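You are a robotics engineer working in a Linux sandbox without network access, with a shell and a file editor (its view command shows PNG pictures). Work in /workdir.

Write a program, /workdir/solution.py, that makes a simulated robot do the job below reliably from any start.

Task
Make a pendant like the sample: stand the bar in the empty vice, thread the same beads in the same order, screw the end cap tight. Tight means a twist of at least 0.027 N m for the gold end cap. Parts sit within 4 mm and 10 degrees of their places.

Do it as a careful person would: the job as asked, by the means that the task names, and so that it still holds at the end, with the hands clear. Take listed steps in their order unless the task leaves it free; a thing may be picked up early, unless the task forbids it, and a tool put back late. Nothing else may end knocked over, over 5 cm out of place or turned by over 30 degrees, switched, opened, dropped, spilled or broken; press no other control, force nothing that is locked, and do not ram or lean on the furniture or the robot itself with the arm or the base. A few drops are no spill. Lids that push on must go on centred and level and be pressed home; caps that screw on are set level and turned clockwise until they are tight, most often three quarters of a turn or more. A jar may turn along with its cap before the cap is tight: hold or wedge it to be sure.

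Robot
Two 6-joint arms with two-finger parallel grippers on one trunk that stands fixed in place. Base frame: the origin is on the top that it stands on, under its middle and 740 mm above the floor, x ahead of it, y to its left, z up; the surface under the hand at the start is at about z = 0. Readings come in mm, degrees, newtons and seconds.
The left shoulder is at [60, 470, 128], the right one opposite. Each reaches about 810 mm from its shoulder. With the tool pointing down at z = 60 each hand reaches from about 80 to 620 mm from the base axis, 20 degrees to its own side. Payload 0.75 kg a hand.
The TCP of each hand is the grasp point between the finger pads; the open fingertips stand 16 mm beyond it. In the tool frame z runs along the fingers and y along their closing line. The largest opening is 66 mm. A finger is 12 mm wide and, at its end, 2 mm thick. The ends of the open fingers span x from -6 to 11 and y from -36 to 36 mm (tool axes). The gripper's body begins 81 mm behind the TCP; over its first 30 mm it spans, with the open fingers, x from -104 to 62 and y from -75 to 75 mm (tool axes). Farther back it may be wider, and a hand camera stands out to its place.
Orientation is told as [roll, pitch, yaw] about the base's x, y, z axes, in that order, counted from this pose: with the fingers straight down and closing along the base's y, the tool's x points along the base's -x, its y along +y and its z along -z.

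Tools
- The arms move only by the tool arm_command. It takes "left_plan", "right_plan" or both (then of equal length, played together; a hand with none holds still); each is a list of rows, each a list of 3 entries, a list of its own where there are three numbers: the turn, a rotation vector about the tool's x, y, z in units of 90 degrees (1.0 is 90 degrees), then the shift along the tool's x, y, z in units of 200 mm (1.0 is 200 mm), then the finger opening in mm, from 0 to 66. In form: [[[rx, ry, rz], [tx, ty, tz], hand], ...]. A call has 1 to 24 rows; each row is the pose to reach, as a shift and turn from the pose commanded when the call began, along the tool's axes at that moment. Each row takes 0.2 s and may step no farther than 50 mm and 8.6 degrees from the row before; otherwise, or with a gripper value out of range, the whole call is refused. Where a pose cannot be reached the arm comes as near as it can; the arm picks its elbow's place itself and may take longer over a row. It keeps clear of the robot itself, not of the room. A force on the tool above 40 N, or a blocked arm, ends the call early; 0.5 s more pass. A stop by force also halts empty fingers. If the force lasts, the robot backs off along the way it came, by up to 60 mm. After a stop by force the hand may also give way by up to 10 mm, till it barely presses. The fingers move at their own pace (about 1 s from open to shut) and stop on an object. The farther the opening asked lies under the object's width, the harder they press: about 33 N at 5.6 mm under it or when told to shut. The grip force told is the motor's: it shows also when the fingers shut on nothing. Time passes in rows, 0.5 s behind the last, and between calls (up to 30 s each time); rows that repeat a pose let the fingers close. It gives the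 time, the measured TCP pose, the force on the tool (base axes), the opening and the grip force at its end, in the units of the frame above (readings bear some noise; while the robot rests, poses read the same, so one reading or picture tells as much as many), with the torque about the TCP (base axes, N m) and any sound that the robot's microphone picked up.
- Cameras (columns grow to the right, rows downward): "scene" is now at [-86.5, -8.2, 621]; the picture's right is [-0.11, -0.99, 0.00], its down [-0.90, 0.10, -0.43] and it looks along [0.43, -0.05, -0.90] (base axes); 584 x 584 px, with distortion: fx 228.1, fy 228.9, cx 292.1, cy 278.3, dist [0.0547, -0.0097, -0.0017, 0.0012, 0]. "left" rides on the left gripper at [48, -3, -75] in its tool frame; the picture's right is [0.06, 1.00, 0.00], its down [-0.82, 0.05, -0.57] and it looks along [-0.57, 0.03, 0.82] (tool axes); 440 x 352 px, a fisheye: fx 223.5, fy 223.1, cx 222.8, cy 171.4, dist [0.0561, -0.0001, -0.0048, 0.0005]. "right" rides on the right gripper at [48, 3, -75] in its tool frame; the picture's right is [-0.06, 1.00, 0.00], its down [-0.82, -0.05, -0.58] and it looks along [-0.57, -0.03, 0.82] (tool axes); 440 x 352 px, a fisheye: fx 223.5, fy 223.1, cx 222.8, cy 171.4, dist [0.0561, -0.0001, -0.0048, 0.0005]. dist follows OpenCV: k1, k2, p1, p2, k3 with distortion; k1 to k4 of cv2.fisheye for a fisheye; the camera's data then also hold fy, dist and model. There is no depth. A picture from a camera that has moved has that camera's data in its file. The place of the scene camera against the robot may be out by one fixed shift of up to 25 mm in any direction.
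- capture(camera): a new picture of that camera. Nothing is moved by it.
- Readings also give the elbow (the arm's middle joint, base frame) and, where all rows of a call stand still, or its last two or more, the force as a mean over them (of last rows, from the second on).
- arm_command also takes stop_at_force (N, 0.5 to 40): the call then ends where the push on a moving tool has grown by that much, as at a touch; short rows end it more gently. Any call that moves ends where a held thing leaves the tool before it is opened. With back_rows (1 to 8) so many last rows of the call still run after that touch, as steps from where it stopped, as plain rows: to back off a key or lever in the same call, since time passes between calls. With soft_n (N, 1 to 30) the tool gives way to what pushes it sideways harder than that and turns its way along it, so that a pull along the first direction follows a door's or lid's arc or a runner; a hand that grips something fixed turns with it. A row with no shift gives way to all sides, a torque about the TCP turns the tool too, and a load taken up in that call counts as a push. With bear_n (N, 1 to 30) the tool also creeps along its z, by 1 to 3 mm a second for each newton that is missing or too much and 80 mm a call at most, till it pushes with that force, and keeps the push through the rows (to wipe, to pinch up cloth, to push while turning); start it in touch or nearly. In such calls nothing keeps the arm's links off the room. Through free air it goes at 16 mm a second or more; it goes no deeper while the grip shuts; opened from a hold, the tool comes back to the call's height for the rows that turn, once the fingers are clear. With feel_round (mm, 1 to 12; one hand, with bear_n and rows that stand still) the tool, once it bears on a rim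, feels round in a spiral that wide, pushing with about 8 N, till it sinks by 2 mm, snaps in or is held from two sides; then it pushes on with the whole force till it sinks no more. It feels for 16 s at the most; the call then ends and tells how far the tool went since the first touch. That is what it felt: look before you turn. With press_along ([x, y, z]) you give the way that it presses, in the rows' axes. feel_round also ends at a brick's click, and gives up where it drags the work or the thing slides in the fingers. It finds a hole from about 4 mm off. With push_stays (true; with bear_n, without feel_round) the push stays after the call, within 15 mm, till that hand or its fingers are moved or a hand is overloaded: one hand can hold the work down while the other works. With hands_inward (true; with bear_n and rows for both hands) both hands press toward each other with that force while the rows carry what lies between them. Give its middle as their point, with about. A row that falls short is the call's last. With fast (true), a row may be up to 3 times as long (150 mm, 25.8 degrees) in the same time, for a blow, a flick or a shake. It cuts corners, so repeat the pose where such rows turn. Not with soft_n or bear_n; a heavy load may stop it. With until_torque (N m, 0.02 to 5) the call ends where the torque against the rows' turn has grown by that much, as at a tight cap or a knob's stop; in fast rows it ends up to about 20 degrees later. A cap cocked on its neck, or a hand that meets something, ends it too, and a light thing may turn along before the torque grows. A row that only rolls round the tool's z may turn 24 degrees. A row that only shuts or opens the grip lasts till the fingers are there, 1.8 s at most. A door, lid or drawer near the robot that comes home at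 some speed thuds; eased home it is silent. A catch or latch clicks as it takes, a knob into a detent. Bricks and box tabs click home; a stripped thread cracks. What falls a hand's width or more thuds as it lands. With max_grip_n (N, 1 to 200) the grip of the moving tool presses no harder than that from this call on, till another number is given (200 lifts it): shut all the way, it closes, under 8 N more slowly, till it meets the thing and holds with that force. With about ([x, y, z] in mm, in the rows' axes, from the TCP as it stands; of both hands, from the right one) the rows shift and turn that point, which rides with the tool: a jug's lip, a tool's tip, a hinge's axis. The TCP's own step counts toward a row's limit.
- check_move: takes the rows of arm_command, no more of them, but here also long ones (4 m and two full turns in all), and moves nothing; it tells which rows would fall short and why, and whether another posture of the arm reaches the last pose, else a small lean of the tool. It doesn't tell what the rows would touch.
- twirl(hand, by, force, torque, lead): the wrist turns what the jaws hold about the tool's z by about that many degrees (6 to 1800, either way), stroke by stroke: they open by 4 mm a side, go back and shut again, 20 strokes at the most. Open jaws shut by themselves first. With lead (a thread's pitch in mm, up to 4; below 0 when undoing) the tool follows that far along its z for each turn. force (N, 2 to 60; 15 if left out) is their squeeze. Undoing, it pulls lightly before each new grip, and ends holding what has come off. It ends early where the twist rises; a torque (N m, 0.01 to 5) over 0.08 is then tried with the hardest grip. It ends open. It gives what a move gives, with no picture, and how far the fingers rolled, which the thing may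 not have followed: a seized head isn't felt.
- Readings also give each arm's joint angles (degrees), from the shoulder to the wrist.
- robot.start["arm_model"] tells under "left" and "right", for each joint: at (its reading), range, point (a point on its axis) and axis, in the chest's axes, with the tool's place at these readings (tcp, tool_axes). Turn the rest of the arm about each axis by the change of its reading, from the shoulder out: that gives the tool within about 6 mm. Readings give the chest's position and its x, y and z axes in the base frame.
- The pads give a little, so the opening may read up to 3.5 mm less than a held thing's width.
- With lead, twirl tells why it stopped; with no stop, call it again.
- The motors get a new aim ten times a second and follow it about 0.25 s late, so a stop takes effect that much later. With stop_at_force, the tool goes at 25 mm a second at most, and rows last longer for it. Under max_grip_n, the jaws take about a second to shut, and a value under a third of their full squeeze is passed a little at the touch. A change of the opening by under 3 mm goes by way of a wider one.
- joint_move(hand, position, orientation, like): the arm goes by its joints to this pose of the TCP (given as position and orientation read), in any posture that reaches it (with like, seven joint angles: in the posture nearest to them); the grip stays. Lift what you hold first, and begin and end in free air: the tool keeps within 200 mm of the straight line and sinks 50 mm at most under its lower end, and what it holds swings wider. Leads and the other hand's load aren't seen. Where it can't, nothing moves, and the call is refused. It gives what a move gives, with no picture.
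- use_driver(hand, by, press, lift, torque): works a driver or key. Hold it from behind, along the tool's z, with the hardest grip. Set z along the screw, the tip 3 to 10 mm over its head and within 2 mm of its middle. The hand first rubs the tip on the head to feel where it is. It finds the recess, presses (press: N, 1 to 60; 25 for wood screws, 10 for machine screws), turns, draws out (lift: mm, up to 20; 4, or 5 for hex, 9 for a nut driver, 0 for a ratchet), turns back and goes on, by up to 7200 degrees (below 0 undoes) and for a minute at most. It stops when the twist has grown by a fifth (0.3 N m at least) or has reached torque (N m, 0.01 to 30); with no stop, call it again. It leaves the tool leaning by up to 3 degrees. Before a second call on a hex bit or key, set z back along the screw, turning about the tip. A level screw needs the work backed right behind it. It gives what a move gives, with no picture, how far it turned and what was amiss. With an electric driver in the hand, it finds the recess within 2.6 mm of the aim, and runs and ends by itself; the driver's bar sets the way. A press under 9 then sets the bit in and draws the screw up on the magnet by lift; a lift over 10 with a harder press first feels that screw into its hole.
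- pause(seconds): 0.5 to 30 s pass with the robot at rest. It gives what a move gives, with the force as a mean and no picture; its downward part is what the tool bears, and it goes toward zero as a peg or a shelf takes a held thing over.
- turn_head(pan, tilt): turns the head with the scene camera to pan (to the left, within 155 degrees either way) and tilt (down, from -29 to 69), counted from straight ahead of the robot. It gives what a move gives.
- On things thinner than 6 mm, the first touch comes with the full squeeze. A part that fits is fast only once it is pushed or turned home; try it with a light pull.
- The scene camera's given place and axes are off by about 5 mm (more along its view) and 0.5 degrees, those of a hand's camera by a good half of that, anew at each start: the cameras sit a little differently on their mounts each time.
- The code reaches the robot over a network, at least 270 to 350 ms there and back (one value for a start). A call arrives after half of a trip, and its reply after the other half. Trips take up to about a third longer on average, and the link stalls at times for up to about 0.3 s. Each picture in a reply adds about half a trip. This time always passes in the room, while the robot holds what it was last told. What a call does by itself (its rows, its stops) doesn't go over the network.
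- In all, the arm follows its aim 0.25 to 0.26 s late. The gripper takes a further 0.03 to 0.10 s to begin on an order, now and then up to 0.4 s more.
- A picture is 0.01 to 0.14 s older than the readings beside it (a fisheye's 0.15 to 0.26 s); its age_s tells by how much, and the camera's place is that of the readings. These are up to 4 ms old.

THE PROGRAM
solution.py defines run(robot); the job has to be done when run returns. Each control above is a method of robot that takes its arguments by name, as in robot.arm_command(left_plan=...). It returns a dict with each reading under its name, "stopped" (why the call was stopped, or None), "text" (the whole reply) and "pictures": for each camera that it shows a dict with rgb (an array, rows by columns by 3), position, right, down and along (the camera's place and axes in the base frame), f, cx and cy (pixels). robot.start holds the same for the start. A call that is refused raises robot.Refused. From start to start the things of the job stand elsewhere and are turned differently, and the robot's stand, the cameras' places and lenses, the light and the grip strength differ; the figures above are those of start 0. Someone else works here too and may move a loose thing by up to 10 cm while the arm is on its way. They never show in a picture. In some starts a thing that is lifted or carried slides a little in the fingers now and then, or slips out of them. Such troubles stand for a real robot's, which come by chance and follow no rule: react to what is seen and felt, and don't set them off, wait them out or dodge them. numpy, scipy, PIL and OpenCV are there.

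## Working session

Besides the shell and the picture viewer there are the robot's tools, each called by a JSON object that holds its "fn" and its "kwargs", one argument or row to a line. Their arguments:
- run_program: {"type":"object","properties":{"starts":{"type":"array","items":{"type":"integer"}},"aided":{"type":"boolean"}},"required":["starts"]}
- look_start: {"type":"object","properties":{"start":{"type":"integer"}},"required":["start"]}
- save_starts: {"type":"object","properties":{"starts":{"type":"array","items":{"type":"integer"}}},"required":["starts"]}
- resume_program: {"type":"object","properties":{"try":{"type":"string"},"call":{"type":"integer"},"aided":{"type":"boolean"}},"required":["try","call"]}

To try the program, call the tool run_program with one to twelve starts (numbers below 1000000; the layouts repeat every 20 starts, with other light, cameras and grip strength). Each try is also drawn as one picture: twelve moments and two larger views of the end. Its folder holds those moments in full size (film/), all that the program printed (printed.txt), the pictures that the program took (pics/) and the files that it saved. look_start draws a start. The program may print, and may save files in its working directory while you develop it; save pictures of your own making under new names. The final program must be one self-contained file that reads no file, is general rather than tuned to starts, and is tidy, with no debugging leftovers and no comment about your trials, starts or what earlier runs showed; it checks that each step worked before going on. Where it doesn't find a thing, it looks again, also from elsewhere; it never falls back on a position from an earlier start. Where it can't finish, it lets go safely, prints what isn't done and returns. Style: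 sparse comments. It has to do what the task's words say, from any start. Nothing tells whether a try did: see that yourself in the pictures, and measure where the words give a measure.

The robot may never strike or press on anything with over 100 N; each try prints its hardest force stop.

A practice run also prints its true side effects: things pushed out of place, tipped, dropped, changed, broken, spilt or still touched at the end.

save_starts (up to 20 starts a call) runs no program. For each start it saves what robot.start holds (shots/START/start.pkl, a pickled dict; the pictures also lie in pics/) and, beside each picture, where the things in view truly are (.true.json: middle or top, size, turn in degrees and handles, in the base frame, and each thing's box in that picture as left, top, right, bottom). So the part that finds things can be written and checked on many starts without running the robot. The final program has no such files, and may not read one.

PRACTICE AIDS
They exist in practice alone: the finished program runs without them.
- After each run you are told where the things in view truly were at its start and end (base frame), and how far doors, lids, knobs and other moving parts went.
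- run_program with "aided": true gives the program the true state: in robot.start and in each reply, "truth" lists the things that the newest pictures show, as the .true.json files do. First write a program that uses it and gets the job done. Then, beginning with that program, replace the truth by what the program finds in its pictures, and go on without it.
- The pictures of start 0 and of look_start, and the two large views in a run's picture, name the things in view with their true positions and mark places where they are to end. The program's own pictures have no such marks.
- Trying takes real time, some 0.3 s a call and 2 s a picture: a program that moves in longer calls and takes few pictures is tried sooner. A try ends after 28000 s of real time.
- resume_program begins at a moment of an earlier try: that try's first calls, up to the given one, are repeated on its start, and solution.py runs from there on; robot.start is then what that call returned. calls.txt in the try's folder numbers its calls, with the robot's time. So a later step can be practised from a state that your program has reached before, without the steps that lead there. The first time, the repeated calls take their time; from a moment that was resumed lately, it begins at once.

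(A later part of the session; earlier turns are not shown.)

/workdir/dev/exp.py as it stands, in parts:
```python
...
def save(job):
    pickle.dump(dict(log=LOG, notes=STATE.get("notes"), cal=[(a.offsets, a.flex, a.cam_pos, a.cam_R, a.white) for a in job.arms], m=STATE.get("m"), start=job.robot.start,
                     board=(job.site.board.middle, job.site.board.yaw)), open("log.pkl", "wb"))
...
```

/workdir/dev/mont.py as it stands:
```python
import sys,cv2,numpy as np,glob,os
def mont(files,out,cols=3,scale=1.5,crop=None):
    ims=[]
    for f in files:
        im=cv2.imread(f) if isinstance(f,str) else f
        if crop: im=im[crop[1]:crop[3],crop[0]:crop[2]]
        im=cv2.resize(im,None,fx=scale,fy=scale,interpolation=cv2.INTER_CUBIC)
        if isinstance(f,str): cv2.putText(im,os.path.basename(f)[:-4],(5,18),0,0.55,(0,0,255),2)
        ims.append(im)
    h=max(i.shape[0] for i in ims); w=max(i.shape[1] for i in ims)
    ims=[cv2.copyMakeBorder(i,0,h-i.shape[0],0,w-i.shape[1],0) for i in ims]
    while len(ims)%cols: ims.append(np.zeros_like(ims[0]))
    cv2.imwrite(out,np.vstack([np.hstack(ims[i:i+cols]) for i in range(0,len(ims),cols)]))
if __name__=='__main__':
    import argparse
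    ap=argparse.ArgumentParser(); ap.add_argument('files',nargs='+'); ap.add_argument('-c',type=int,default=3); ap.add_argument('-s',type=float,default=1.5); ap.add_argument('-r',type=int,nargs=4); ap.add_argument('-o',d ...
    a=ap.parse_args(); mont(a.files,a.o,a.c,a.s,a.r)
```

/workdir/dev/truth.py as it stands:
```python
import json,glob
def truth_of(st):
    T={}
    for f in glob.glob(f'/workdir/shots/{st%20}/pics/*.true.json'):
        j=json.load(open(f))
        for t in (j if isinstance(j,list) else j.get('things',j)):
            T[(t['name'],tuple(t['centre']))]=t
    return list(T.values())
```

View /workdir/tmp/m.png

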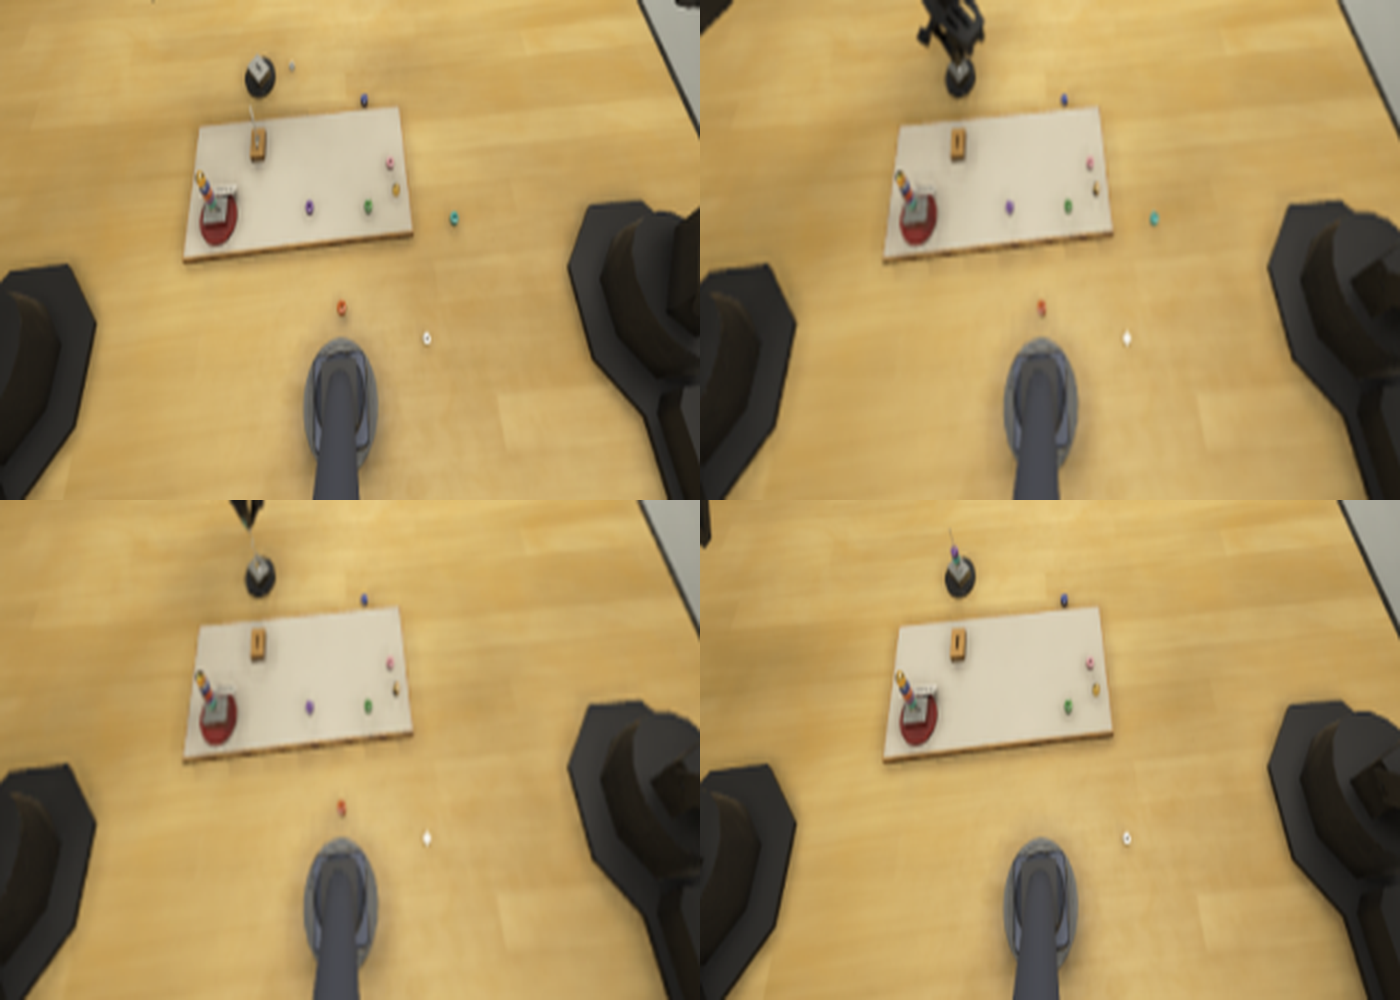

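View /workdir/tmp/m2.png

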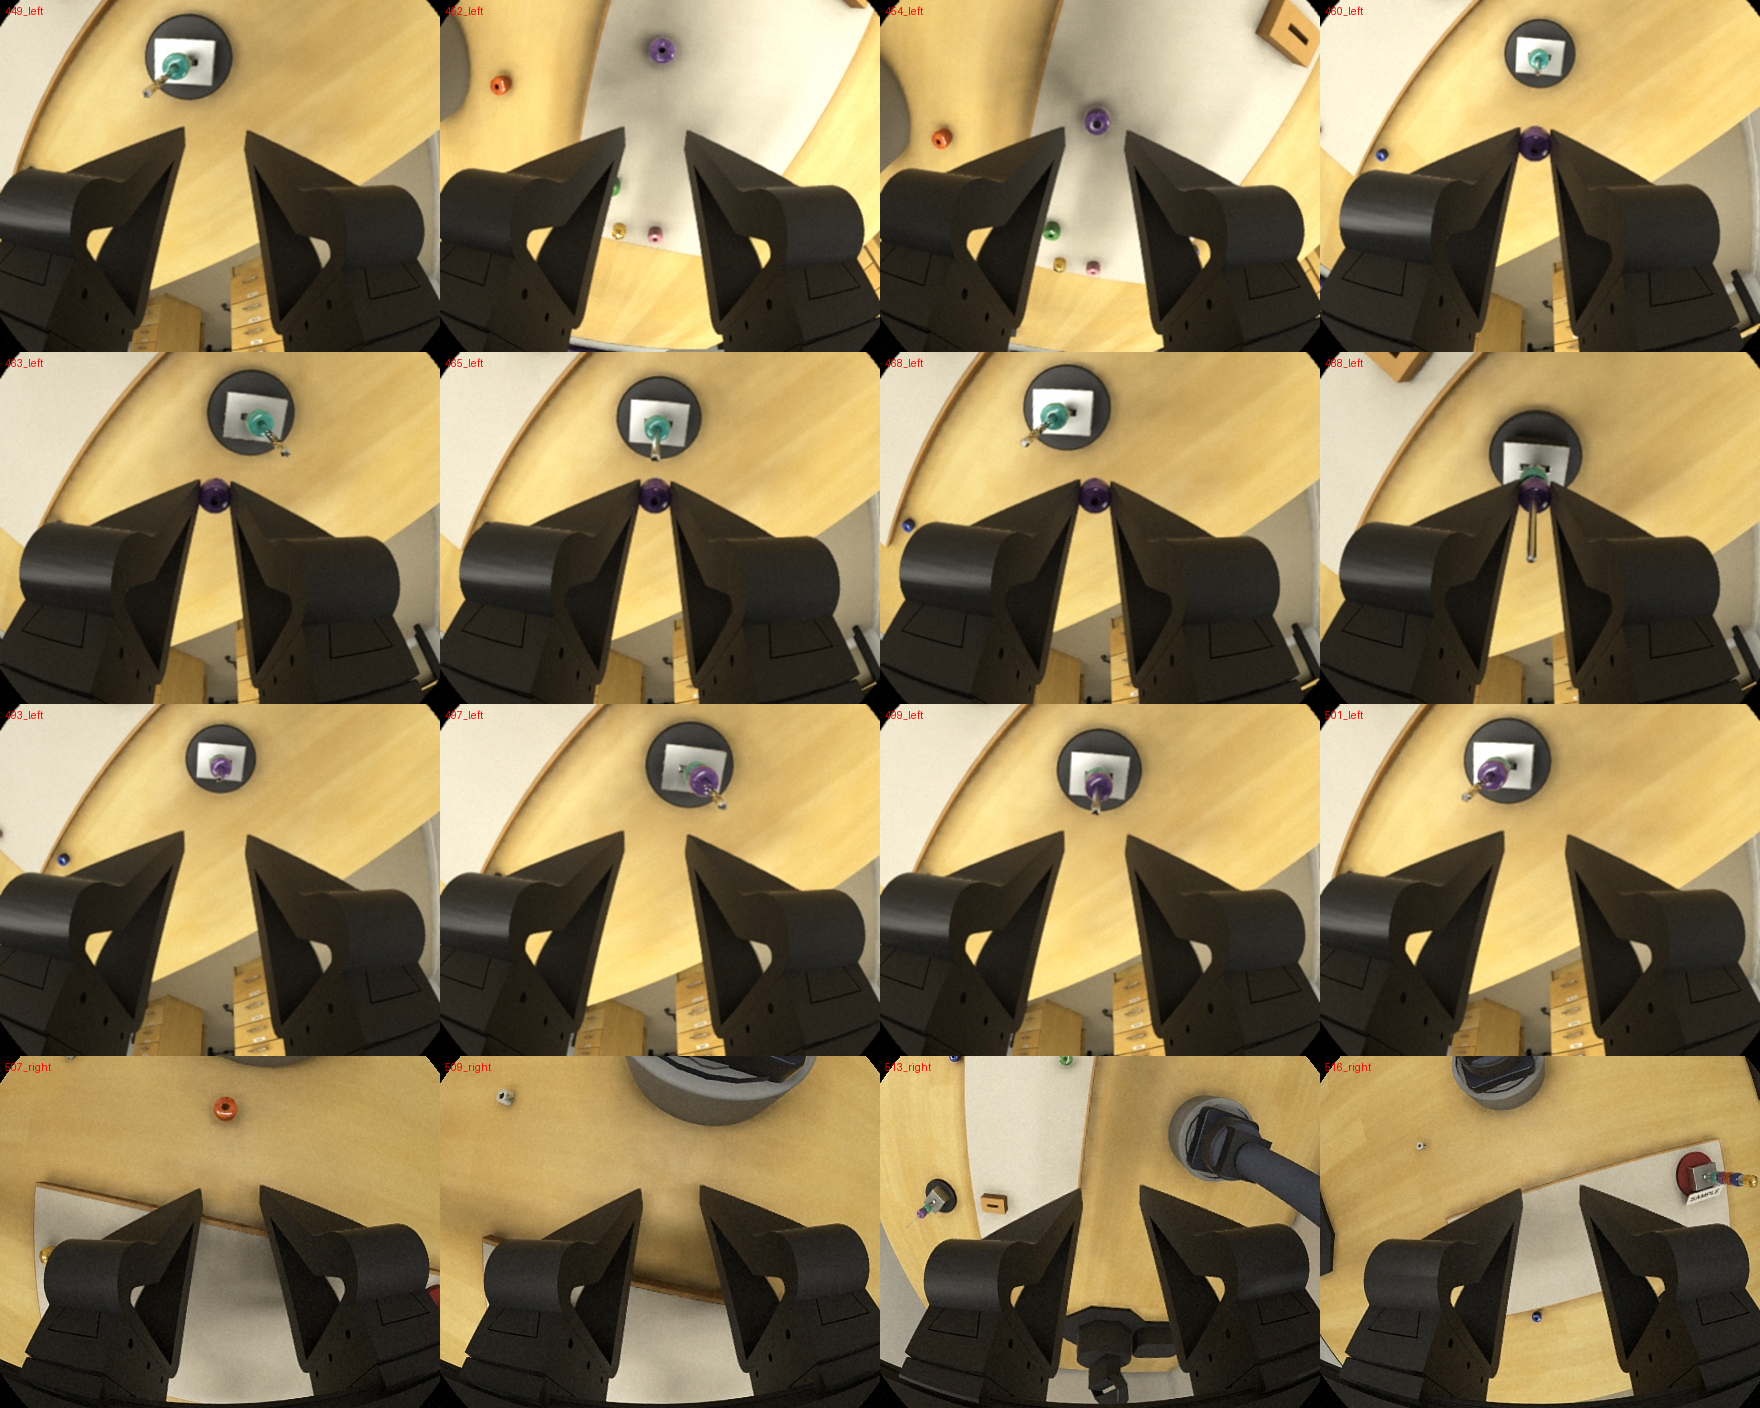

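```bash
cd /workdir; python - <<'EOF'
from PIL import Image, ImageDraw
import glob
d='runs/042_start1010/'
names='513_right 516_right 518_right 520_right 525_left 527_left 529_left 531_left 533_left 536_left 538_left 543_right 545_right 547_right 549_right 551_right 553_right 556_right'.split()
W=Image.new('RGB',(440*4,352*5))
for k,n in enumerate(names):
    im=Image.open(d+'pics/'+n+'.png').convert('RGB'); ImageDraw.Draw(im).text((5,5),n,fill='red'); W.paste(im,(440*(k%4),352*(k//4)))
W.save('tmp/m2.png')
EOF
cat src/f_plan.py
```

```text
# ---------------------------------------------------------------- room for the hand

SAFE_Z = 140.0
HAND_BOXES = np.array([[[-32, -77, -200], [32, 77, -79]], [[28, -22, -130], [68, 22, -62]],
                       [[-106, -27, -200], [-30, 27, -79]]], float)
TIP_CORNERS = np.array([[-1.1, 0, TIP_Z], [8.6, 0, TIP_Z]])
YAWS = np.arange(-180, 180, 15)


def pose_with(local, point, R):
    """The tool's pose that brings its point `local` to `point`."""
    return np.asarray(point, float) - R @ local, R


def raised(pose, height):
    return pose[0] + UP * height, pose[1]


def over(pose, z):
    """The pose, raised if need be till the fingertips are no lower than z."""
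    return raised(pose, max(0.0, z - (pose[0] + TIP_CORNERS @ pose[1].T)[:, 2].min()))


def beyond_pads(local):
    """Roughly how far points in the tool frame lie outside the fingers, seen along their closing line."""
    x, back = local[..., 0], TIP_Z - local[..., 2]
    return np.max([-back, 0.98 * (x - 8.6 - 0.21 * back), 0.92 * (-1.1 - 0.42 * back - x), back - 100, np.abs(x) - 32], axis=0)


def hand_gap(pose, opening, points):
    """Roughly how far the nearest of the points is from the hand, or the hand's body from the table."""
    p, R = pose
    local = (points - p) @ R
    back, out = TIP_Z - local[:, 2], np.abs(local[:, 1]) - opening / 2
    gaps = [np.max([beyond_pads(local), -out - opening / 2, 0.9 * (out - 2 - 0.49 * back), out - 30], axis=0).min()]
    for low, high in HAND_BOXES:
        gaps.append(np.maximum(low - local, local - high).max(1).min())
        gaps.append(p[2] + np.minimum(low * R[2], high * R[2]).sum() - BOARD_Z)
    return min(gaps)


def column(point, radius, low, high):
    t = np.linspace(0, 2 * np.pi, int(6 + 1.2 * radius), endpoint=False)
    rim = np.c_[np.cos(t), np.sin(t), 0 * t] * radius
    return np.concatenate([at_height(point, z) + rim for z in np.arange(high, low - 0.1, -10.0)])


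TRUNK = np.r_[column(0 * UP, 55, 0, 70), column(0 * UP, 38, 80, 400),
              *(column((60, y), *size) for y in (470, -470) for size in ((104, 8, 8), (57, 20, 170)))]


def obstacles(site, *left_out):
    """Points on all that stands about; left_out may name "vice", "bar", "holder" and parts."""
    things = [TRUNK, column(site.sample, 40, 20, 40), column(site.sample, 9, 46, 116)]
    if "holder" not in left_out:
        things.append(site.holder[:3] + rectangle(HOLDER + 2, 0.0, (9, 6))[0] @ rot_z(site.holder[3]).T)
    if "vice" not in left_out:
        top = site.vice[2] + 6 * site.vice_tilted()
        things += [column(site.vice, VICE_RADIUS, top - 18, top - 18), column(site.vice, 23, top, top)]
    if "bar" not in left_out:
        slot = site.vice if site.bar_in_vice else site.holder
        things.append(column(slot, 9 if site.bar_in_vice else 4, slot[2], slot[2] + BAR - 5))
    for part in site.parts:
        if part not in left_out:
            things.append(column(part.middle, 7, part.middle[2] + 5, part.middle[2] + 6))
    return np.concatenate(things)


def awkwardness(arm, poses, opening, points, room=10.0):
    """A cost for working in these poses: infinite out of reach, high where the hand comes near things."""
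    if not all(arm.can_reach(*pose) for pose in poses):
        return np.inf
    gap = min(hand_gap(pose, opening, points) for pose in poses)
    joints = np.array([arm.inverse(*pose) for pose in poses])
    return (max(0.0, room - gap) ** 2 + 200 * max(0.0, 1 - gap) + np.abs(joints[:, 5]).max() ** 2 / 2000
            + max(0.0, 35 - joints[:, 2].min()) / 2)


def cheapest(options, what):
    """The choice of the (cost, choice) pair that costs least."""
    cost, choice = min(options, key=lambda option: option[0], default=(np.inf, None))
    if cost > 2000:
        raise Trouble("there is no way to " + what)
    return choice


def route(arm, pose, opening, points, hanging):
    """True poses from where the hand is to `pose`: straight if that is short and clear, else over everything."""
    start = arm.pose
    ends = [p + R @ TIPS for p, R in (start, pose)]
    direct = arm.line(*pose, 8)
    if norm((ends[1] - ends[0])[:2]) < 60 and not hanging:
        gaps = [hand_gap(step, opening, points) for step in [start] + direct]
        if min(gaps) > min(6.0, gaps[0] - 1, gaps[-1] - 1):
            return direct
    above = [raised(end, max(0.0, SAFE_Z + hanging - tips[2])) for end, tips in zip((start, pose), ends)]
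    across = arm.line(*above[1], 25, start=above[0])
    gaps = [hand_gap(step, opening, TRUNK) for step in [above[0]] + across]
    if min(gaps) < min(15.0, gaps[0] - 2, gaps[-1] - 2):
        out = [(p + unit(at_height(p, 0)) * max(0.0, 200 - norm(p[:2])), R) for p, R in above]
        across = arm.line(*out[0], 25, start=above[0]) + arm.line(*out[1], 25, start=out[0]) + arm.line(
            *above[1], 25, start=out[1])
    return arm.line(*above[0], 14) + across + arm.line(*pose, 12, start=above[1])
```

View /workdir/tmp/m2.png

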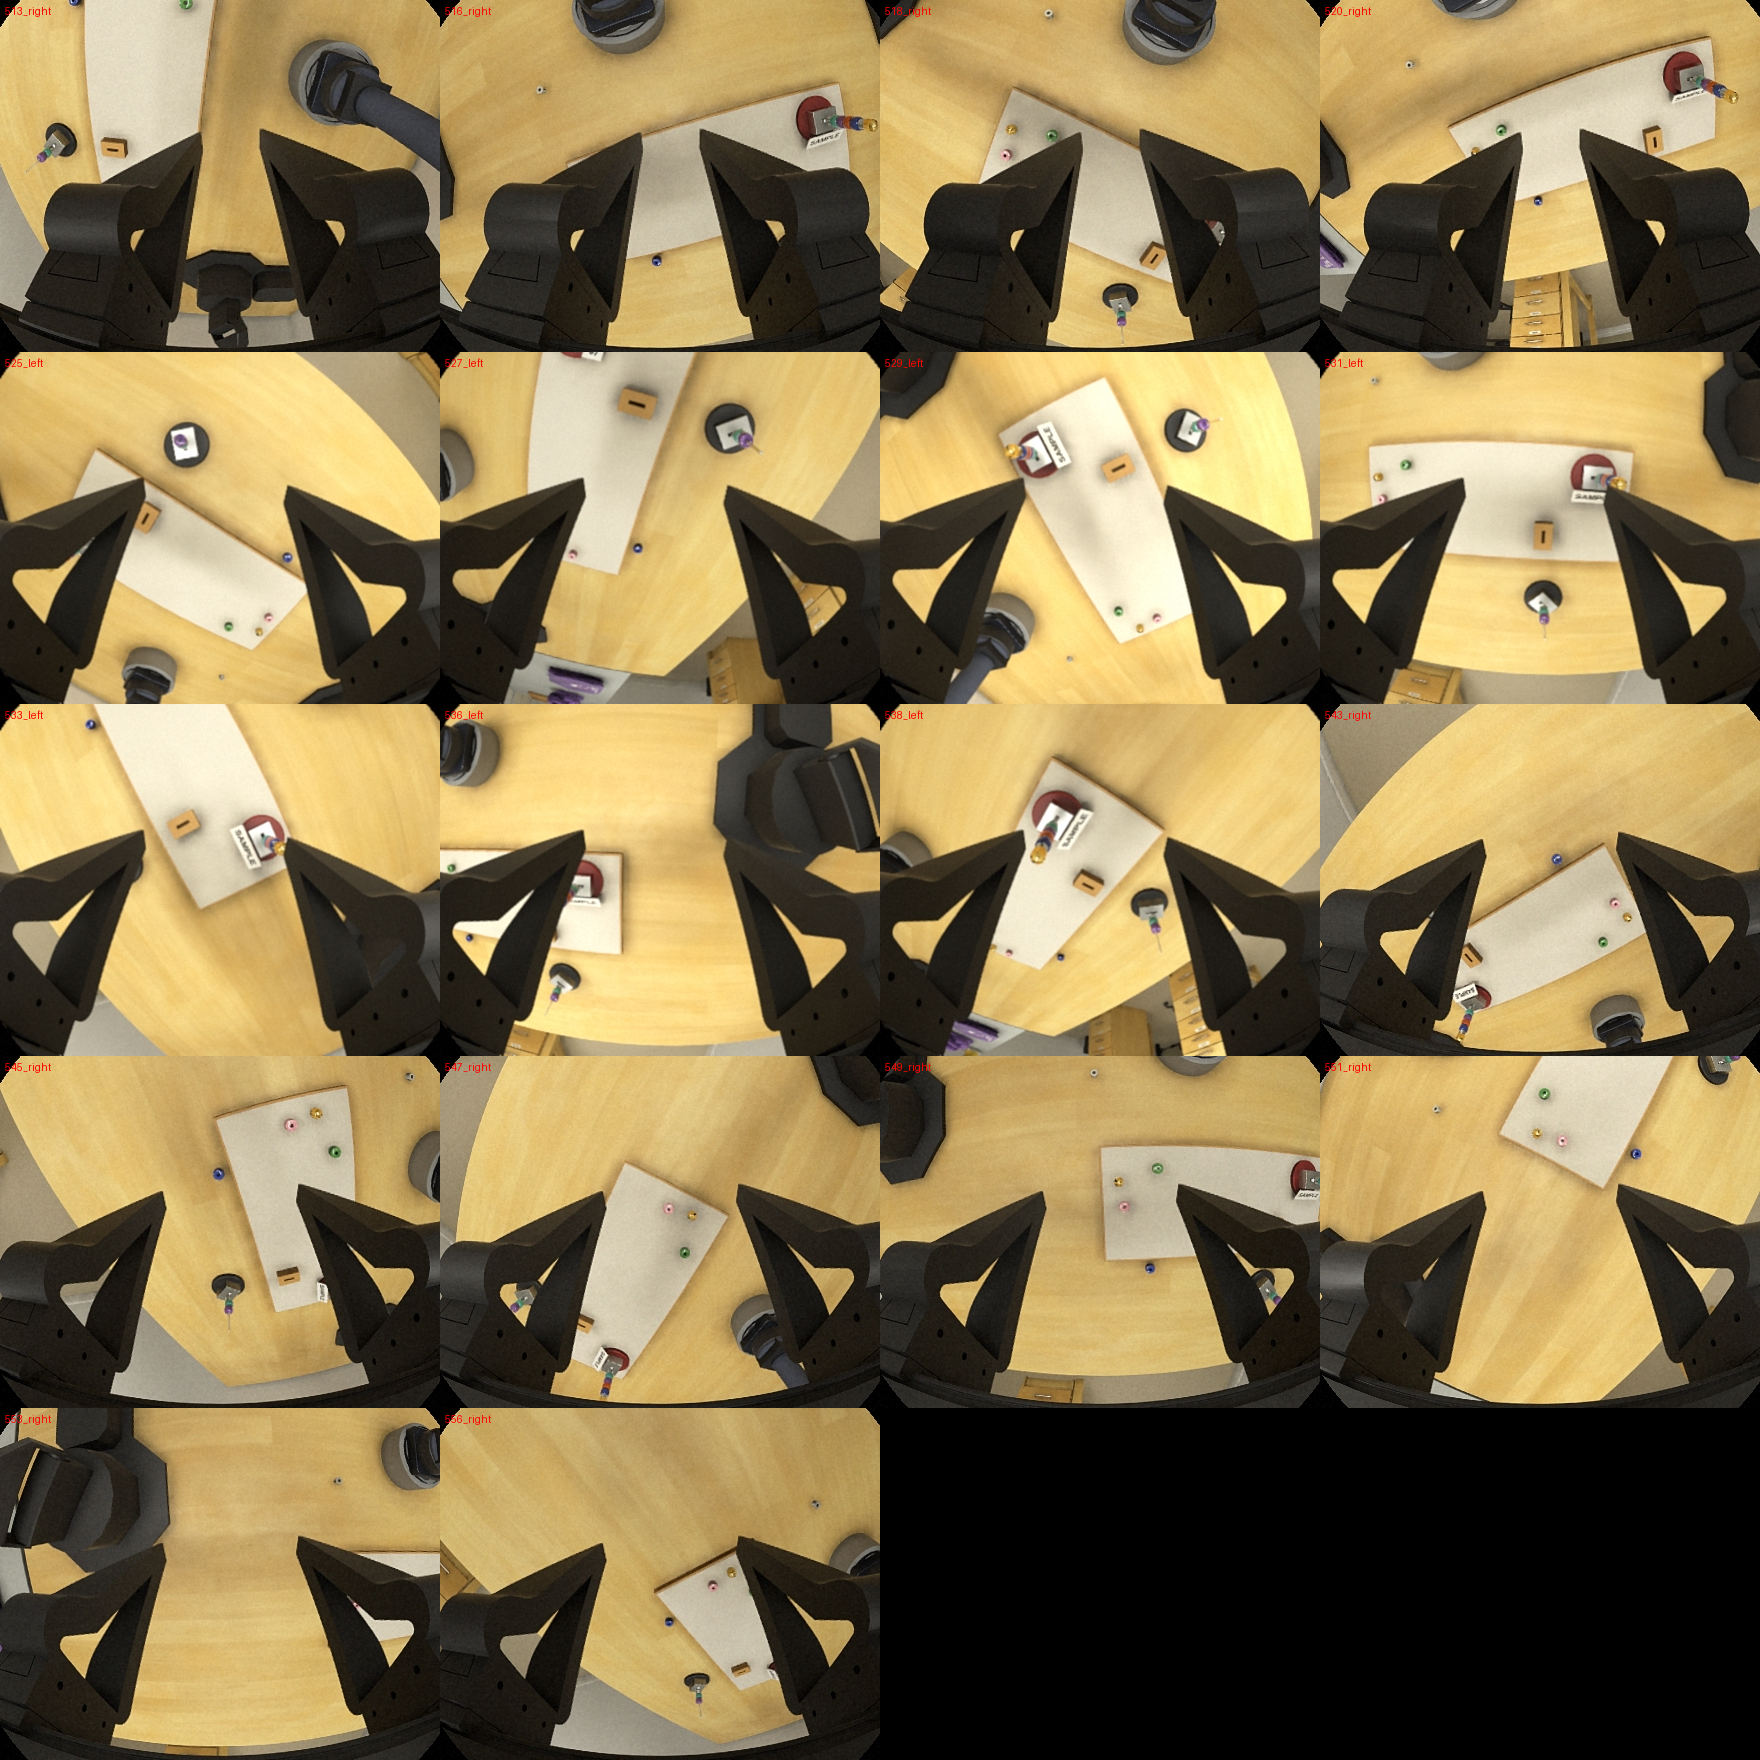

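{"fn": "run_program", "kwargs": {
  "starts": [1013,1014,1015,1016,1017,1018,1019]
}}

```text
start 1013: the program ran to its end; ended at 1303 s after 814 calls; force stops 0; side effects: none; picture: runs/043_start1013/film.png
truly, at the start (base frame, mm): bead vice middle [165.0, -72.0, 18.0], turned -71.0 degrees; pendant bar middle [231.0, -133.0, 57.0], turned 0.0 degrees; silver spacer bead middle [226.0, -110.0, 16.0], turned -97.0 degrees; teal drum bead middle [470.0, 72.0, 6.0], turned 161.0 degrees; purple drum bead middle [156.0, 97.0, 6.0], turned 100.0 degrees; orange drum bead middle [194.0, -197.0, 18.0], turned 96.0 degrees; blue drum bead middle [419.0, 3.0, 6.0], turned -48.0 degrees; silver spacer bead middle [338.0, -15.0, 16.0], turned -179.0 degrees; gold end cap middle [306.0, -112.0, 18.0], turned 155.0 degrees; green drum bead middle [319.0, 56.0, 18.0], turned -90.0 degrees; pink drum bead middle [271.0, 100.0, 18.0], turned -90.0 degrees; sample pendant middle [310.0, -195.0, 64.0], turned -90.0 degrees; beading board middle [271.0, -60.0, 13.0], turned -90.0 degrees
truly, at the end (base frame, mm): bead vice middle [156.0, -53.0, 12.0], turned -79.0 degrees; pendant bar middle [156.0, -53.0, 54.0], turned -80.0 degrees; silver spacer bead middle [156.0, -53.0, 34.0], turned -125.0 degrees; teal drum bead middle [156.0, -52.0, 43.0], turned 119.0 degrees; purple drum bead middle [156.0, -52.0, 54.0], turned 88.0 degrees; orange drum bead middle [157.0, -53.0, 65.0], turned 97.0 degrees; blue drum bead middle [157.0, -53.0, 76.0], turned -11.0 degrees; silver spacer bead middle [157.0, -53.0, 86.0], turned -91.0 degrees; gold end cap middle [157.0, -52.0, 97.0], turned 161.0 degrees; sample pendant middle [310.0, -195.0,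 64.0], turned -90.0 degrees; pink drum bead middle [271.0, 100.0, 18.0], turned -90.0 degrees; beading board middle [271.0, -60.0, 13.0], turned -90.0 degrees; green drum bead middle [319.0, 56.0, 18.0], turned -90.0 degrees
The sample, from the vice up: silver, teal, purple, orange, blue, silver
Done: the cap took a twist of 0.071 N m.

start 1014: the program ran to its end; ended at 1215 s after 737 calls; force stops 0; side effects: none; picture: runs/043_start1014/film.png
truly, at the start (base frame, mm): bead vice middle [303.0, -177.0, 12.0], turned -61.0 degrees; pendant bar middle [219.0, -17.0, 57.0], turned 180.0 degrees; teal drum bead middle [59.0, -123.0, 6.0], turned -80.0 degrees; purple drum bead middle [232.0, -208.0, 18.0], turned 101.0 degrees; orange drum bead middle [408.0, -145.0, 6.0], turned -172.0 degrees; blue drum bead middle [300.0, -98.0, 6.0], turned -97.0 degrees; silver spacer bead middle [278.0, -308.0, 4.0], turned -163.0 degrees; gold end cap middle [267.0, -235.0, 6.0], turned -115.0 degrees; pink drum bead middle [179.0, -250.0, 18.0], turned 90.0 degrees; green drum bead middle [131.0, -206.0, 18.0], turned 90.0 degrees
truly, at the end (base frame, mm): bead vice middle [304.0, -177.0, 12.0], turned -69.0 degrees; pendant bar middle [304.0, -177.0, 54.0], turned 110.0 degrees; silver spacer bead middle [304.0, -176.0, 34.0], turned -32.0 degrees; teal drum bead middle [303.0, -177.0, 43.0], turned -123.0 degrees; purple drum bead middle [303.0, -177.0, 54.0], turned 75.0 degrees; orange drum bead middle [303.0, -177.0, 65.0], turned 178.0 degrees; blue drum bead middle [303.0, -176.0, 76.0], turned -123.0 degrees; gold end cap middle [304.0, -177.0, 97.0], turned 108.0 degrees; pink drum bead middle [179.0, -250.0, 18.0],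 turned 90.0 degrees; green drum bead middle [131.0, -206.0, 18.0], turned 90.0 degrees; beading board middle [179.0, -90.0, 13.0], turned 90.0 degrees; sample pendant middle [140.0, 45.0, 64.0], turned 90.0 degrees
The sample, from the vice up: silver, teal, purple, orange, blue, silver
Done: the cap took a twist of 0.088 N m.

start 1015: the program ran to its end; ended at 1511 s after 910 calls; force stops 0; side effects: none; picture: runs/043_start1015/film.png
truly, at the start (base frame, mm): bead vice middle [309.0, 72.0, 24.0], turned 136.0 degrees; pendant bar middle [240.0, -43.0, 57.0], turned 1.0 degrees; silver spacer bead middle [148.0, 30.0, 4.0], turned -20.0 degrees; teal drum bead middle [309.0, 196.0, 18.0], turned 137.0 degrees; purple drum bead middle [171.0, 112.0, 6.0], turned -125.0 degrees; orange drum bead middle [262.0, -83.0, 18.0], turned -68.0 degrees; blue drum bead middle [240.0, -155.0, 18.0], turned 39.0 degrees; silver spacer bead middle [162.0, 233.0, 4.0], turned 83.0 degrees; gold end cap middle [152.0, -62.0, 6.0], turned -150.0 degrees; sample pendant middle [320.0, -103.0, 64.0], turned -89.0 degrees; pink drum bead middle [275.0, 191.0, 18.0], turned -89.0 degrees; green drum bead middle [324.0, 148.0, 18.0], turned -89.0 degrees; beading board middle [278.0, 31.0, 13.0], turned -89.0 degrees
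truly, at the end (base frame, mm): bead vice middle [309.0, 71.0, 24.0], turned 125.0 degrees; silver spacer bead middle [310.0, 71.0, 98.0], turned -23.0 degrees; teal drum bead middle [309.0, 71.0, 55.0], turned 88.0 degrees; purple drum bead middle [310.0, 71.0, 66.0], turned 174.0 degrees; orange drum bead middle [310.0, 71.0, 77.0], turned -97.0 degrees; blue drum bead middle [310.0, 71.0, 88.0], turned 41.0 degrees; gold end cap middle [310.0, 71.0, 109.0], turned -148.0 degrees; pink drum bead middle [275.0, 191.0, 18.0], turned -89.0 degrees; green drum bead middle [324.0, 148.0, 18.0], turned -89.0 degrees; sample pendant middle [320.0, -103.0, 64.0], turned -89.0 degrees
The sample, from the vice up: silver, teal, purple, orange, blue, silver
Trying again: the silver bead is beside the rod
Done: the cap took a twist of 0.089 N m.

start 1016: the program ran to its end; ended at 1572 s after 896 calls; force stops 0; side effects: none; picture: runs/043_start1016/film.png
truly, at the start (base frame, mm): bead vice middle [97.0, -336.0, 18.0], turned -109.0 degrees; pendant bar middle [198.0, -43.0, 57.0], turned -180.0 degrees; teal drum bead middle [324.0, -209.0, 6.0], turned -154.0 degrees; purple drum bead middle [381.0, -244.0, 6.0], turned 133.0 degrees; orange drum bead middle [303.0, -142.0, 6.0], turned 144.0 degrees; blue drum bead middle [13.0, -150.0, 6.0], turned -106.0 degrees; silver spacer bead middle [286.0, 117.0, 4.0], turned -63.0 degrees; gold end cap middle [223.0, 158.0, 6.0], turned -9.0 degrees; pink drum bead middle [159.0, -276.0, 18.0], turned 90.0 degrees; green drum bead middle [111.0, -232.0, 18.0], turned 90.0 degrees; beading board middle [158.0, -116.0, 13.0], turned 90.0 degrees
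truly, at the end (base frame, mm): bead vice middle [139.0, -339.0, 12.0], turned -124.0 degrees; silver spacer bead middle [139.0, -339.0, 86.0], turned -69.0 degrees; teal drum bead middle [140.0, -339.0, 43.0], turned -168.0 degrees; purple drum bead middle [139.0, -339.0, 54.0], turned 145.0 degrees; orange drum bead middle [140.0, -339.0, 65.0], turned 125.0 degrees; blue drum bead middle [139.0, -339.0, 76.0], turned 155.0 degrees; gold end cap middle [140.0, -339.0, 97.0], turned -30.0 degrees; pink drum bead middle [159.0, -276.0, 18.0], turned 90.0 degrees; green drum bead middle [111.0, -232.0, 18.0], turned 90.0 degrees; beading board middle [158.0, -116.0, 13.0], turned 90.0 degrees
The sample, from the vice up: silver, teal, purple, orange, blue, silver
Done: the cap took a twist of 0.120 N m.

start 1017: the program ran to its end; ended at 1110 s after 627 calls; force stops 0; side effects: none; picture: runs/043_start1017/film.png
truly, at the start (base frame, mm): bead vice middle [236.0, 197.0, 12.0], turned -129.0 degrees; pendant bar middle [249.0, 44.0, 57.0], turned -179.0 degrees; silver spacer bead middle [349.0, -144.0, 4.0], turned 89.0 degrees; teal drum bead middle [344.0, -85.0, 6.0], turned -114.0 degrees; purple drum bead middle [154.0, 26.0, 18.0], turned 42.0 degrees; orange drum bead middle [393.0, 56.0, 6.0], turned 92.0 degrees; blue drum bead middle [473.0, 56.0, 6.0], turned -127.0 degrees; silver spacer bead middle [224.0, 109.0, 16.0], turned -92.0 degrees; gold end cap middle [143.0, -178.0, 18.0], turned -51.0 degrees; pink drum bead middle [213.0, -190.0, 18.0], turned 91.0 degrees; sample pendant middle [169.0, 104.0, 64.0], turned 91.0 degrees; beading board middle [210.0, -30.0, 13.0], turned 91.0 degrees; green drum bead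 middle [164.0, -147.0, 18.0], turned 91.0 degrees
truly, at the end (base frame, mm): bead vice middle [297.0, 259.0, 12.0], turned -131.0 degrees; teal drum bead middle [298.0, 260.0, 43.0], turned -69.0 degrees; purple drum bead middle [297.0, 259.0, 54.0], turned 79.0 degrees; orange drum bead middle [297.0, 259.0, 65.0], turned 93.0 degrees; blue drum bead middle [298.0, 260.0, 76.0], turned -126.0 degrees; silver spacer bead middle [297.0, 259.0, 86.0], turned -144.0 degrees; gold end cap middle [143.0, -178.0, 18.0], turned -51.0 degrees; pink drum bead middle [213.0, -190.0, 18.0], turned 91.0 degrees; green drum bead middle [164.0, -147.0, 18.0], turned 91.0 degrees; sample pendant middle [169.0, 104.0, 64.0], turned 91.0 degrees
The sample, from the vice up: silver, teal, purple, orange, blue, silver
Stopped: no gold part is to be found. Not done: screw the cap tight.

start 1018: the program ran to its end; ended at 1001 s after 551 calls; force stops 0; side effects: none; picture: runs/043_start1018/film.png
truly, at the start (base frame, mm): bead vice middle [124.0, 182.0, 24.0], turned 85.0 degrees; pendant bar middle [191.0, 200.0, 57.0], turned 179.0 degrees; silver spacer bead middle [166.0, 258.0, 16.0], turned -145.0 degrees; teal drum bead middle [313.0, 172.0, 6.0], turned -124.0 degrees; purple drum bead middle [269.0, 89.0, 6.0], turned 152.0 degrees; orange drum bead middle [343.0, 84.0, 6.0], turned -137.0 degrees; blue drum bead middle [185.0, -151.0, 6.0], turned 140.0 degrees; silver spacer bead middle [159.0, -88.0, 4.0], turned 0.0 degrees; gold end cap middle [361.0, 319.0, 6.0], turned -158.0 degrees; sample pendant middle [114.0, 264.0, 64.0], turned 89.0 degrees; beading board middle [149.0, 128.0, 13.0], turned 89.0 degrees; folded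 purple t-shirt middle [204.0, -823.0, 31.0], turned 91.0 degrees
truly, at the end (base frame, mm): bead vice middle [124.0, 179.0, 24.0], turned 85.0 degrees; pendant bar middle [122.0, 179.0, 65.0], turned -95.0 degrees; silver spacer bead middle [120.0, 179.0, 98.0], turned 82.0 degrees; teal drum bead middle [122.0, 179.0, 55.0], turned 161.0 degrees; purple drum bead middle [122.0, 179.0, 66.0], turned 89.0 degrees; orange drum bead middle [121.0, 179.0, 77.0], turned 165.0 degrees; blue drum bead middle [121.0, 179.0, 88.0], turned 63.0 degrees; silver spacer bead middle [123.0, 179.0, 46.0], turned -30.0 degrees; gold end cap middle [117.0, 214.0, 18.0], turned 140.0 degrees; sample pendant middle [112.0, 262.0, 64.0], turned 89.0 degrees; beading board middle [149.0, 128.0, 13.0], turned 89.0 degrees
The sample, from the vice up: silver, teal, purple, orange, blue, silver
Trying again: the cap is not on the rod
Trying again: stopped in row 4 (left hand): the held thing left the tool; the commanded pose is now the measured one
Stopped: there is no way to take the gold part. Not done: screw the cap tight.

start 1019: the program ran to its end; ended at 1084 s after 690 calls; force stops 0; side effects: none; picture: runs/043_start1019/film.png
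truly, at the start (base frame, mm): bead vice middle [281.0, 72.0, 24.0], turned 6.0 degrees; pendant bar middle [269.0, 133.0, 57.0], turned 180.0 degrees; silver spacer bead middle [228.0, 96.0, 16.0], turned 66.0 degrees; teal drum bead middle [264.0, 302.0, 6.0], turned 8.0 degrees; purple drum bead middle [208.0, -129.0, 18.0], turned -109.0 degrees; orange drum bead middle [246.0, -172.0, 6.0], turned 14.0 degrees; blue drum bead middle [380.0, 78.0, 6.0], turned 139.0 degrees; silver spacer bead middle [350.0, -19.0, 4.0], turned -1.0 degrees; gold end cap middle [307.0, 175.0, 18.0], turned -77.0 degrees; pink drum bead middle [229.0, -100.0, 18.0], turned 90.0 degrees; green drum bead middle [181.0, -56.0, 18.0], turned 90.0 degrees; sample pendant middle [190.0, 195.0, 64.0], turned 90.0 degrees; beading board middle [229.0, 60.0, 13.0], turned 90.0 degrees
truly, at the end (base frame, mm): bead vice middle [234.0, 8.0, 24.0], turned -12.0 degrees; silver spacer bead middle [233.0, 8.0, 98.0], turned 162.0 degrees; teal drum bead middle [234.0, 8.0, 55.0], turned -58.0 degrees; purple drum bead middle [234.0, 8.0, 66.0], turned -131.0 degrees; orange drum bead middle [233.0, 8.0, 77.0], turned -14.0 degrees; blue drum bead middle [233.0, 7.0, 88.0], turned 5.0 degrees; gold end cap middle [233.0, 8.0, 109.0], turned -126.0 degrees; sample pendant middle [190.0, 195.0, 64.0], turned 90.0 degrees; pink drum bead middle [229.0, -100.0, 18.0], turned 90.0 degrees; beading board middle [229.0, 60.0, 13.0], turned 90.0 degrees; green drum bead middle [181.0, -56.0, 18.0], turned 90.0 degrees
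The sample, from the vice up: silver, teal, purple, orange, blue, silver
Done: the cap took a twist of 0.091 N m.
```

```bash
cd /workdir; for r in 043_start1017 043_start1018; do ls runs/$r/pics | grep png | tail -45 | tr '\n' ' '; echo; done; cat dev/exp.py; cat dev/off.py; cat dev/resume.py; cat dev/show.py
```

```text
498_left.png 501_left.png 503_left.png 505_left.png 509_left.png 511_left.png 518_left.png 522_left.png 524_left.png 526_left.png 545_left.png 550_left.png 553_left.png 555_left.png 558_left.png 562_left.png 564_left.png 575_left.png 577_left.png 584_left.png 587_left.png 589_left.png 591_left.png 608_left.png 610_left.png 612_left.png 626_left.png 631_left.png 634_left.png 636_left.png 638_left.png 642_left.png 644_left.png 646_left.png 649_left.png 651_left.png 653_left.png 655_left.png 660_right.png 662_right.png 664_right.png 666_right.png 668_right.png 670_right.png 672_right.png 
405_left.png 410_left.png 413_left.png 415_left.png 417_left.png 422_left.png 424_left.png 436_left.png 438_left.png 446_left.png 449_left.png 451_left.png 453_left.png 463_left.png 469_left.png 472_left.png 474_left.png 476_left.png 480_left.png 482_left.png 491_left.png 494_left.png 496_left.png 498_left.png 524_left.png 528_left.png 539_left.png 545_left.png 548_left.png 550_left.png 552_left.png 556_left.png 558_left.png 560_left.png 562_left.png 564_left.png 566_left.png 579_left.png 583_left.png 585_left.png 587_left.png 590_left.png 592_left.png 594_left.png 596_left.png 


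import pickle, sys, traceback, time
np.set_printoptions(precision=2, suppress=True, linewidth=200)
LOG = []; TRUTH = {}; STATE = {}
def conv(c):
    m = STATE.get("m", (1, 0)); z = (c[0] + 1j * c[1]) * m[0] + m[1]
    return np.array([z.real, z.imag, c[2]])
def true(name):
    return [f"{t['name'][:14]} {np.round(conv(t['centre']), 0).astype(int)} y{t['yaw']:.0f} t{t['tilt']}" for t in STATE.get("last", []) if t["name"].startswith(name)]
class Spy:
    def __init__(s, robot): s.robot = robot
    def __getattr__(s, n):
        f = getattr(s.robot, n)
        if not callable(f) or isinstance(f, type): return f
        def g(**k):
            r = f(**k); STATE["calls"] = STATE.get("calls", 0) + 1; STATE["t"] = r.get("t", STATE.get("t"))
            if n == "capture":
                STATE["last"] = r.get("truth", [])
                if "m" not in STATE:
                    for t in STATE["last"]: TRUTH[(t["name"], tuple(np.round(np.array(t["centre"]) / 30)))] = t
            extra = [l for l in r["text"].split("\n") if ("sound" in l or "heard" in l or "reach" in l or "short" in l)]
            if r.get("stopped") or extra: print("  !!", STATE["calls"], n, r.get("stopped"), extra, where())
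            return r
        return g
def where():
    return "/".join(f.name for f in traceback.extract_stack() if hasattr(Job, f.name) and f.name not in ("run", "go", "look_at", "__init__", "persist"))
_look = Arm.look
def look(self):
    v = _look(self); LOG.append((where() or "survey", self.side, v.rgb, v.q, v.width, STATE.get("last", []), STATE["calls"])); v.index = len(LOG) - 1
    return v
Arm.look = look
def after(cls, name):
    def deco(hook):
        f = getattr(cls, name)
        def g(self, *a, **k):
            r = f(self, *a, **k)
            try: hook(self, r, *a, **k)
            except Exception as e: print("hook error", name, repr(e))
            return r
        g.__name__ = name; setattr(cls, name, g)
    return deco
@after(Site, "survey")
def _(site, r):
    C = np.array([t["centre"] for t in TRUTH.values() if t["name"].endswith("bead")])
    if len(C):
        P = np.array([p.middle for p in site.parts if p.kind != "gold"][:7]); Q = C[[norm(C - p).argmin() for p in P]]
        a, b = Q[:, 0] + 1j * Q[:, 1], P[:, 0] + 1j * P[:, 1]
        STATE["m"] = np.linalg.lstsq(np.c_[a, np.ones(len(a))], b, rcond=None)[0]
    else: STATE["m"] = (1, 0)
    print("parts", [(p.kind, int(p.strength)) for p in site.parts], "vice", site.vice)
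def save(job):
    pickle.dump(dict(log=LOG, notes=STATE.get("notes"), cal=[(a.offsets, a.flex, a.cam_pos, a.cam_R, a.white) for a in job.arms], m=STATE.get("m"), start=job.robot.start,
                     board=(job.site.board.middle, job.site.board.yaw)), open("log.pkl", "wb"))
def note(what, **k): STATE.setdefault("notes", []).append(dict(what=what, pic=len(LOG), **k))
def run(robot):
    job = Job(Spy(robot))
    try: job.run()
    except (Trouble, robot.Refused) as e: print("FAILED", [f.name for f in traceback.extract_tb(sys.exc_info()[2]) if f.name != "g"], repr(e)); job.give_up(e)
    except Exception: print("FAILED crash", [(f.name, f.lineno) for f in traceback.extract_tb(sys.exc_info()[2]) if f.name != "g"][-3:], repr(sys.exc_info()[1]))
    finally: save(job)
import builtins
_out = open("out.txt", "w")
def print(*a): builtins.print(*a, file=_out, flush=True); (str(a[0]).startswith(("FAILED", "The ", "Not ", "Done")) and builtins.print(*a))
import sys,pickle,glob,numpy as np,cv2
sys.path.insert(0,'/workdir/dev')
np.set_printoptions(precision=2,suppress=True,linewidth=200)
for f in sorted(glob.glob('/workdir/src/*.py')): exec(compile(open(f).read(),f,'exec'))
from mont import mont
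class FakeRobot:
    def __init__(s,start): s.start=start
def arms_of(st):
    r=FakeRobot(pickle.load(open(f'/workdir/shots/{st}/start.pkl','rb'))); return {s:Arm(r,s) for s in ('left','right')},r
from truth import truth_of
def survey_of(st):
    d=glob.glob(f'/workdir/runs/'+('009' if st<10 else '010')+f'_start{st}')[0]
    start,log,last=pickle.load(open(d+'/log.pkl','rb'))
    r=FakeRobot(start); arms={s:Arm(r,s) for s in ('left','right')}
    views=[]; T={}
    for side,reply,pic,truth in log:
        a=arms[side]; a.read(reply); v=View(pic); v.arm,v.q,v.width=a,a.q.copy(),a.width; views.append(a.place_view(v))
        for t in truth: T[(t['name'],tuple(t['centre']))]=t
    return arms,views,list(T.values())
def lab_of(run):
    D=pickle.load(open(f'/workdir/runs/{run}/log.pkl','rb'))
    if 'left' not in D['start']['pictures'] or 'right' not in D['start']['pictures']:
        D['start']=pickle.load(open(sorted(glob.glob('/workdir/runs/*_'+run.split('_')[1]+'/log.pkl'))[0],'rb'))['start']
    r=FakeRobot(D['start']); arms={s:Arm(r,s) for s in ('left','right')}
    for a,c in zip(arms.values(),D['cal']): a.offsets,a.flex,a.cam_pos,a.cam_R,a.white=c
    views=[]
    for tag,side,rgb,q,w,truth,qs in D['log']:
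        v=View(D['start']['pictures'][side]); v.rgb=rgb; v.arm,v.q,v.width,v.tag,v.truth=arms[side],q,w,tag,truth
        views.append(arms[side].place_view(v))
    def conv(c):
        z=(c[0]+1j*c[1])*D['m'][0]+D['m'][1]; return np.array([z.real,z.imag,c[2]])
    return arms,views,conv
def overlay(v,uvs,centre,half=50,s=4,cols=((0,0,255),(0,255,0),(255,0,0),(0,255,255),(255,0,255)),text=None):
    c=np.round(centre).astype(int); pad=cv2.copyMakeBorder(np.ascontiguousarray(v.rgb[...,::-1]),300,300,300,300,0)
    c=np.clip(c,-200,600)
    im=cv2.resize(pad[c[1]+300-half:c[1]+300+half,c[0]+300-half:c[0]+300+half],None,fx=s,fy=s,interpolation=cv2.INTER_CUBIC)
    for uv,col in zip(uvs,cols*5):
        for p in np.reshape(uv,(-1,2)):
            if np.isfinite(p).all(): cv2.circle(im,tuple(np.round((p-c+half+.5)*s-.5).astype(int).tolist()),1,col,-1)
    if text: cv2.putText(im,text,(3,14),0,.45,(0,0,255),1,cv2.LINE_AA)
    return im
def true_job(st):
    T=pickle.load(open('/workdir/tmp/truths.pkl','rb'))[st]; r=FakeRobot(pickle.load(open(f'/workdir/shots/{st}/start.pkl','rb'))); j=Job(r); s=j.site
    get=lambda n:[t for t in T if t['name'].startswith(n)][0]
    b=get('beading'); s.board=Board(at_height(b['centre'],BOARD_Z),b['yaw'])
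    v=get('bead vice'); s.vice=np.r_[v['centre'][:2],s.board.level(np.array(v['centre']))+VICE_TOP,v['yaw'],0,0]
    if v['tilt']>3:
        c=np.array(v['centre'],float); s.vice[:3]=at_height(c+s.board.outward(c)*(VICE_RADIUS+6-s.board.beyond(c)),VICE_TOP)
    h=get('pendant bar'); s.holder=np.r_[h['centre'][:2],HOLDER_TOP,h['yaw']]
    s.sample=at_height(get('sample')['centre'],BOARD_Z+VICE_TOP)
    s.parts=[Part(t['name'].split()[0],np.array(t['centre'],float),100) for t in T if t['name'].endswith(('bead','cap'))]
    return j
def rebuilt(robot, run, pic, stack):
    D = pickle.load(open(f"/workdir/runs/{run}/log.pkl", "rb"))
    now = robot.start
    class First: start = D["start"]
    job = Job(First); job.robot = Spy(robot); STATE["m"] = D["m"]; site = job.site
    for a, c in zip(job.arms, D["cal"]):
        a.offsets, a.flex, a.cam_pos, a.cam_R, a.white = c; a.robot = job.robot
    reply = robot.pause(seconds=0.5)
    for a in job.arms: a.read(reply); a.opening = 0.0 if a.width < 15 else round(a.width)
    T = {}
    for e in D["log"][:pic]:
        for t in e[5]: T[t["name"] + (str(np.round(t["centre"][0] / 40)) if "silver" in t["name"] else "")] = t
    site.board = Board(*D["board"])
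    bar = [t for e in D["log"][:14] for t in e[5] if t["name"] == "pendant bar"][0]
    site.holder = np.r_[conv(bar["centre"])[:2], HOLDER_TOP, bar["yaw"]]
    site.sample = at_height(conv(T["sample pendant"]["centre"]), BOARD_Z + VICE_TOP)
    site.vice = [n for n in D["notes"] if "vice" in n and n["pic"] <= pic][-1]["vice"]
    site.parts = [Part(t["name"].split()[0], conv(t["centre"]), 100) for t in T.values() if t["name"].endswith(("bead", "cap")) and t["centre"][2] < 25]
    site.bar_in_vice = True; job.stack = list(stack); job.plan_stations()
    job.busy = [a for a in job.arms if a.side == D["log"][pic - 1][1]][0]; job.busy.regain_aim()
    return job, D
import sys,pickle,cv2,numpy as np,argparse
sys.path.insert(0,'/workdir/dev')
from mont import mont
ap=argparse.ArgumentParser(); ap.add_argument('run'); ap.add_argument('-t',nargs='*'); ap.add_argument('-a'); ap.add_argument('-c',type=int,default=4); ap.add_argument('-s',type=float,default=1); ap.add_argument('-r',type=int,nargs=4); ap.add_argument('-i',type=int,nargs=2)
a=ap.parse_args()
log=pickle.load(open(f'/workdir/runs/{a.run}/log.pkl','rb'))['log']
ims=[]
for k,e in enumerate(log):
    if a.t and not any(t in e[0] for t in a.t): continue
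    if a.a and e[1]!=a.a: continue
    if a.i and not a.i[0]<=k<a.i[1]: continue
    im=np.ascontiguousarray(e[2][...,::-1])
    if a.r: im=im[a.r[1]:a.r[3],a.r[0]:a.r[2]]
    im=cv2.resize(im,None,fx=a.s,fy=a.s,interpolation=cv2.INTER_CUBIC)
    cv2.putText(im,f'{k} {e[0]} {e[1][0]}',(4,16),0,.55,(0,0,255),2); ims.append(im)
mont(ims,'/workdir/tmp/m.png',a.c,1)
```

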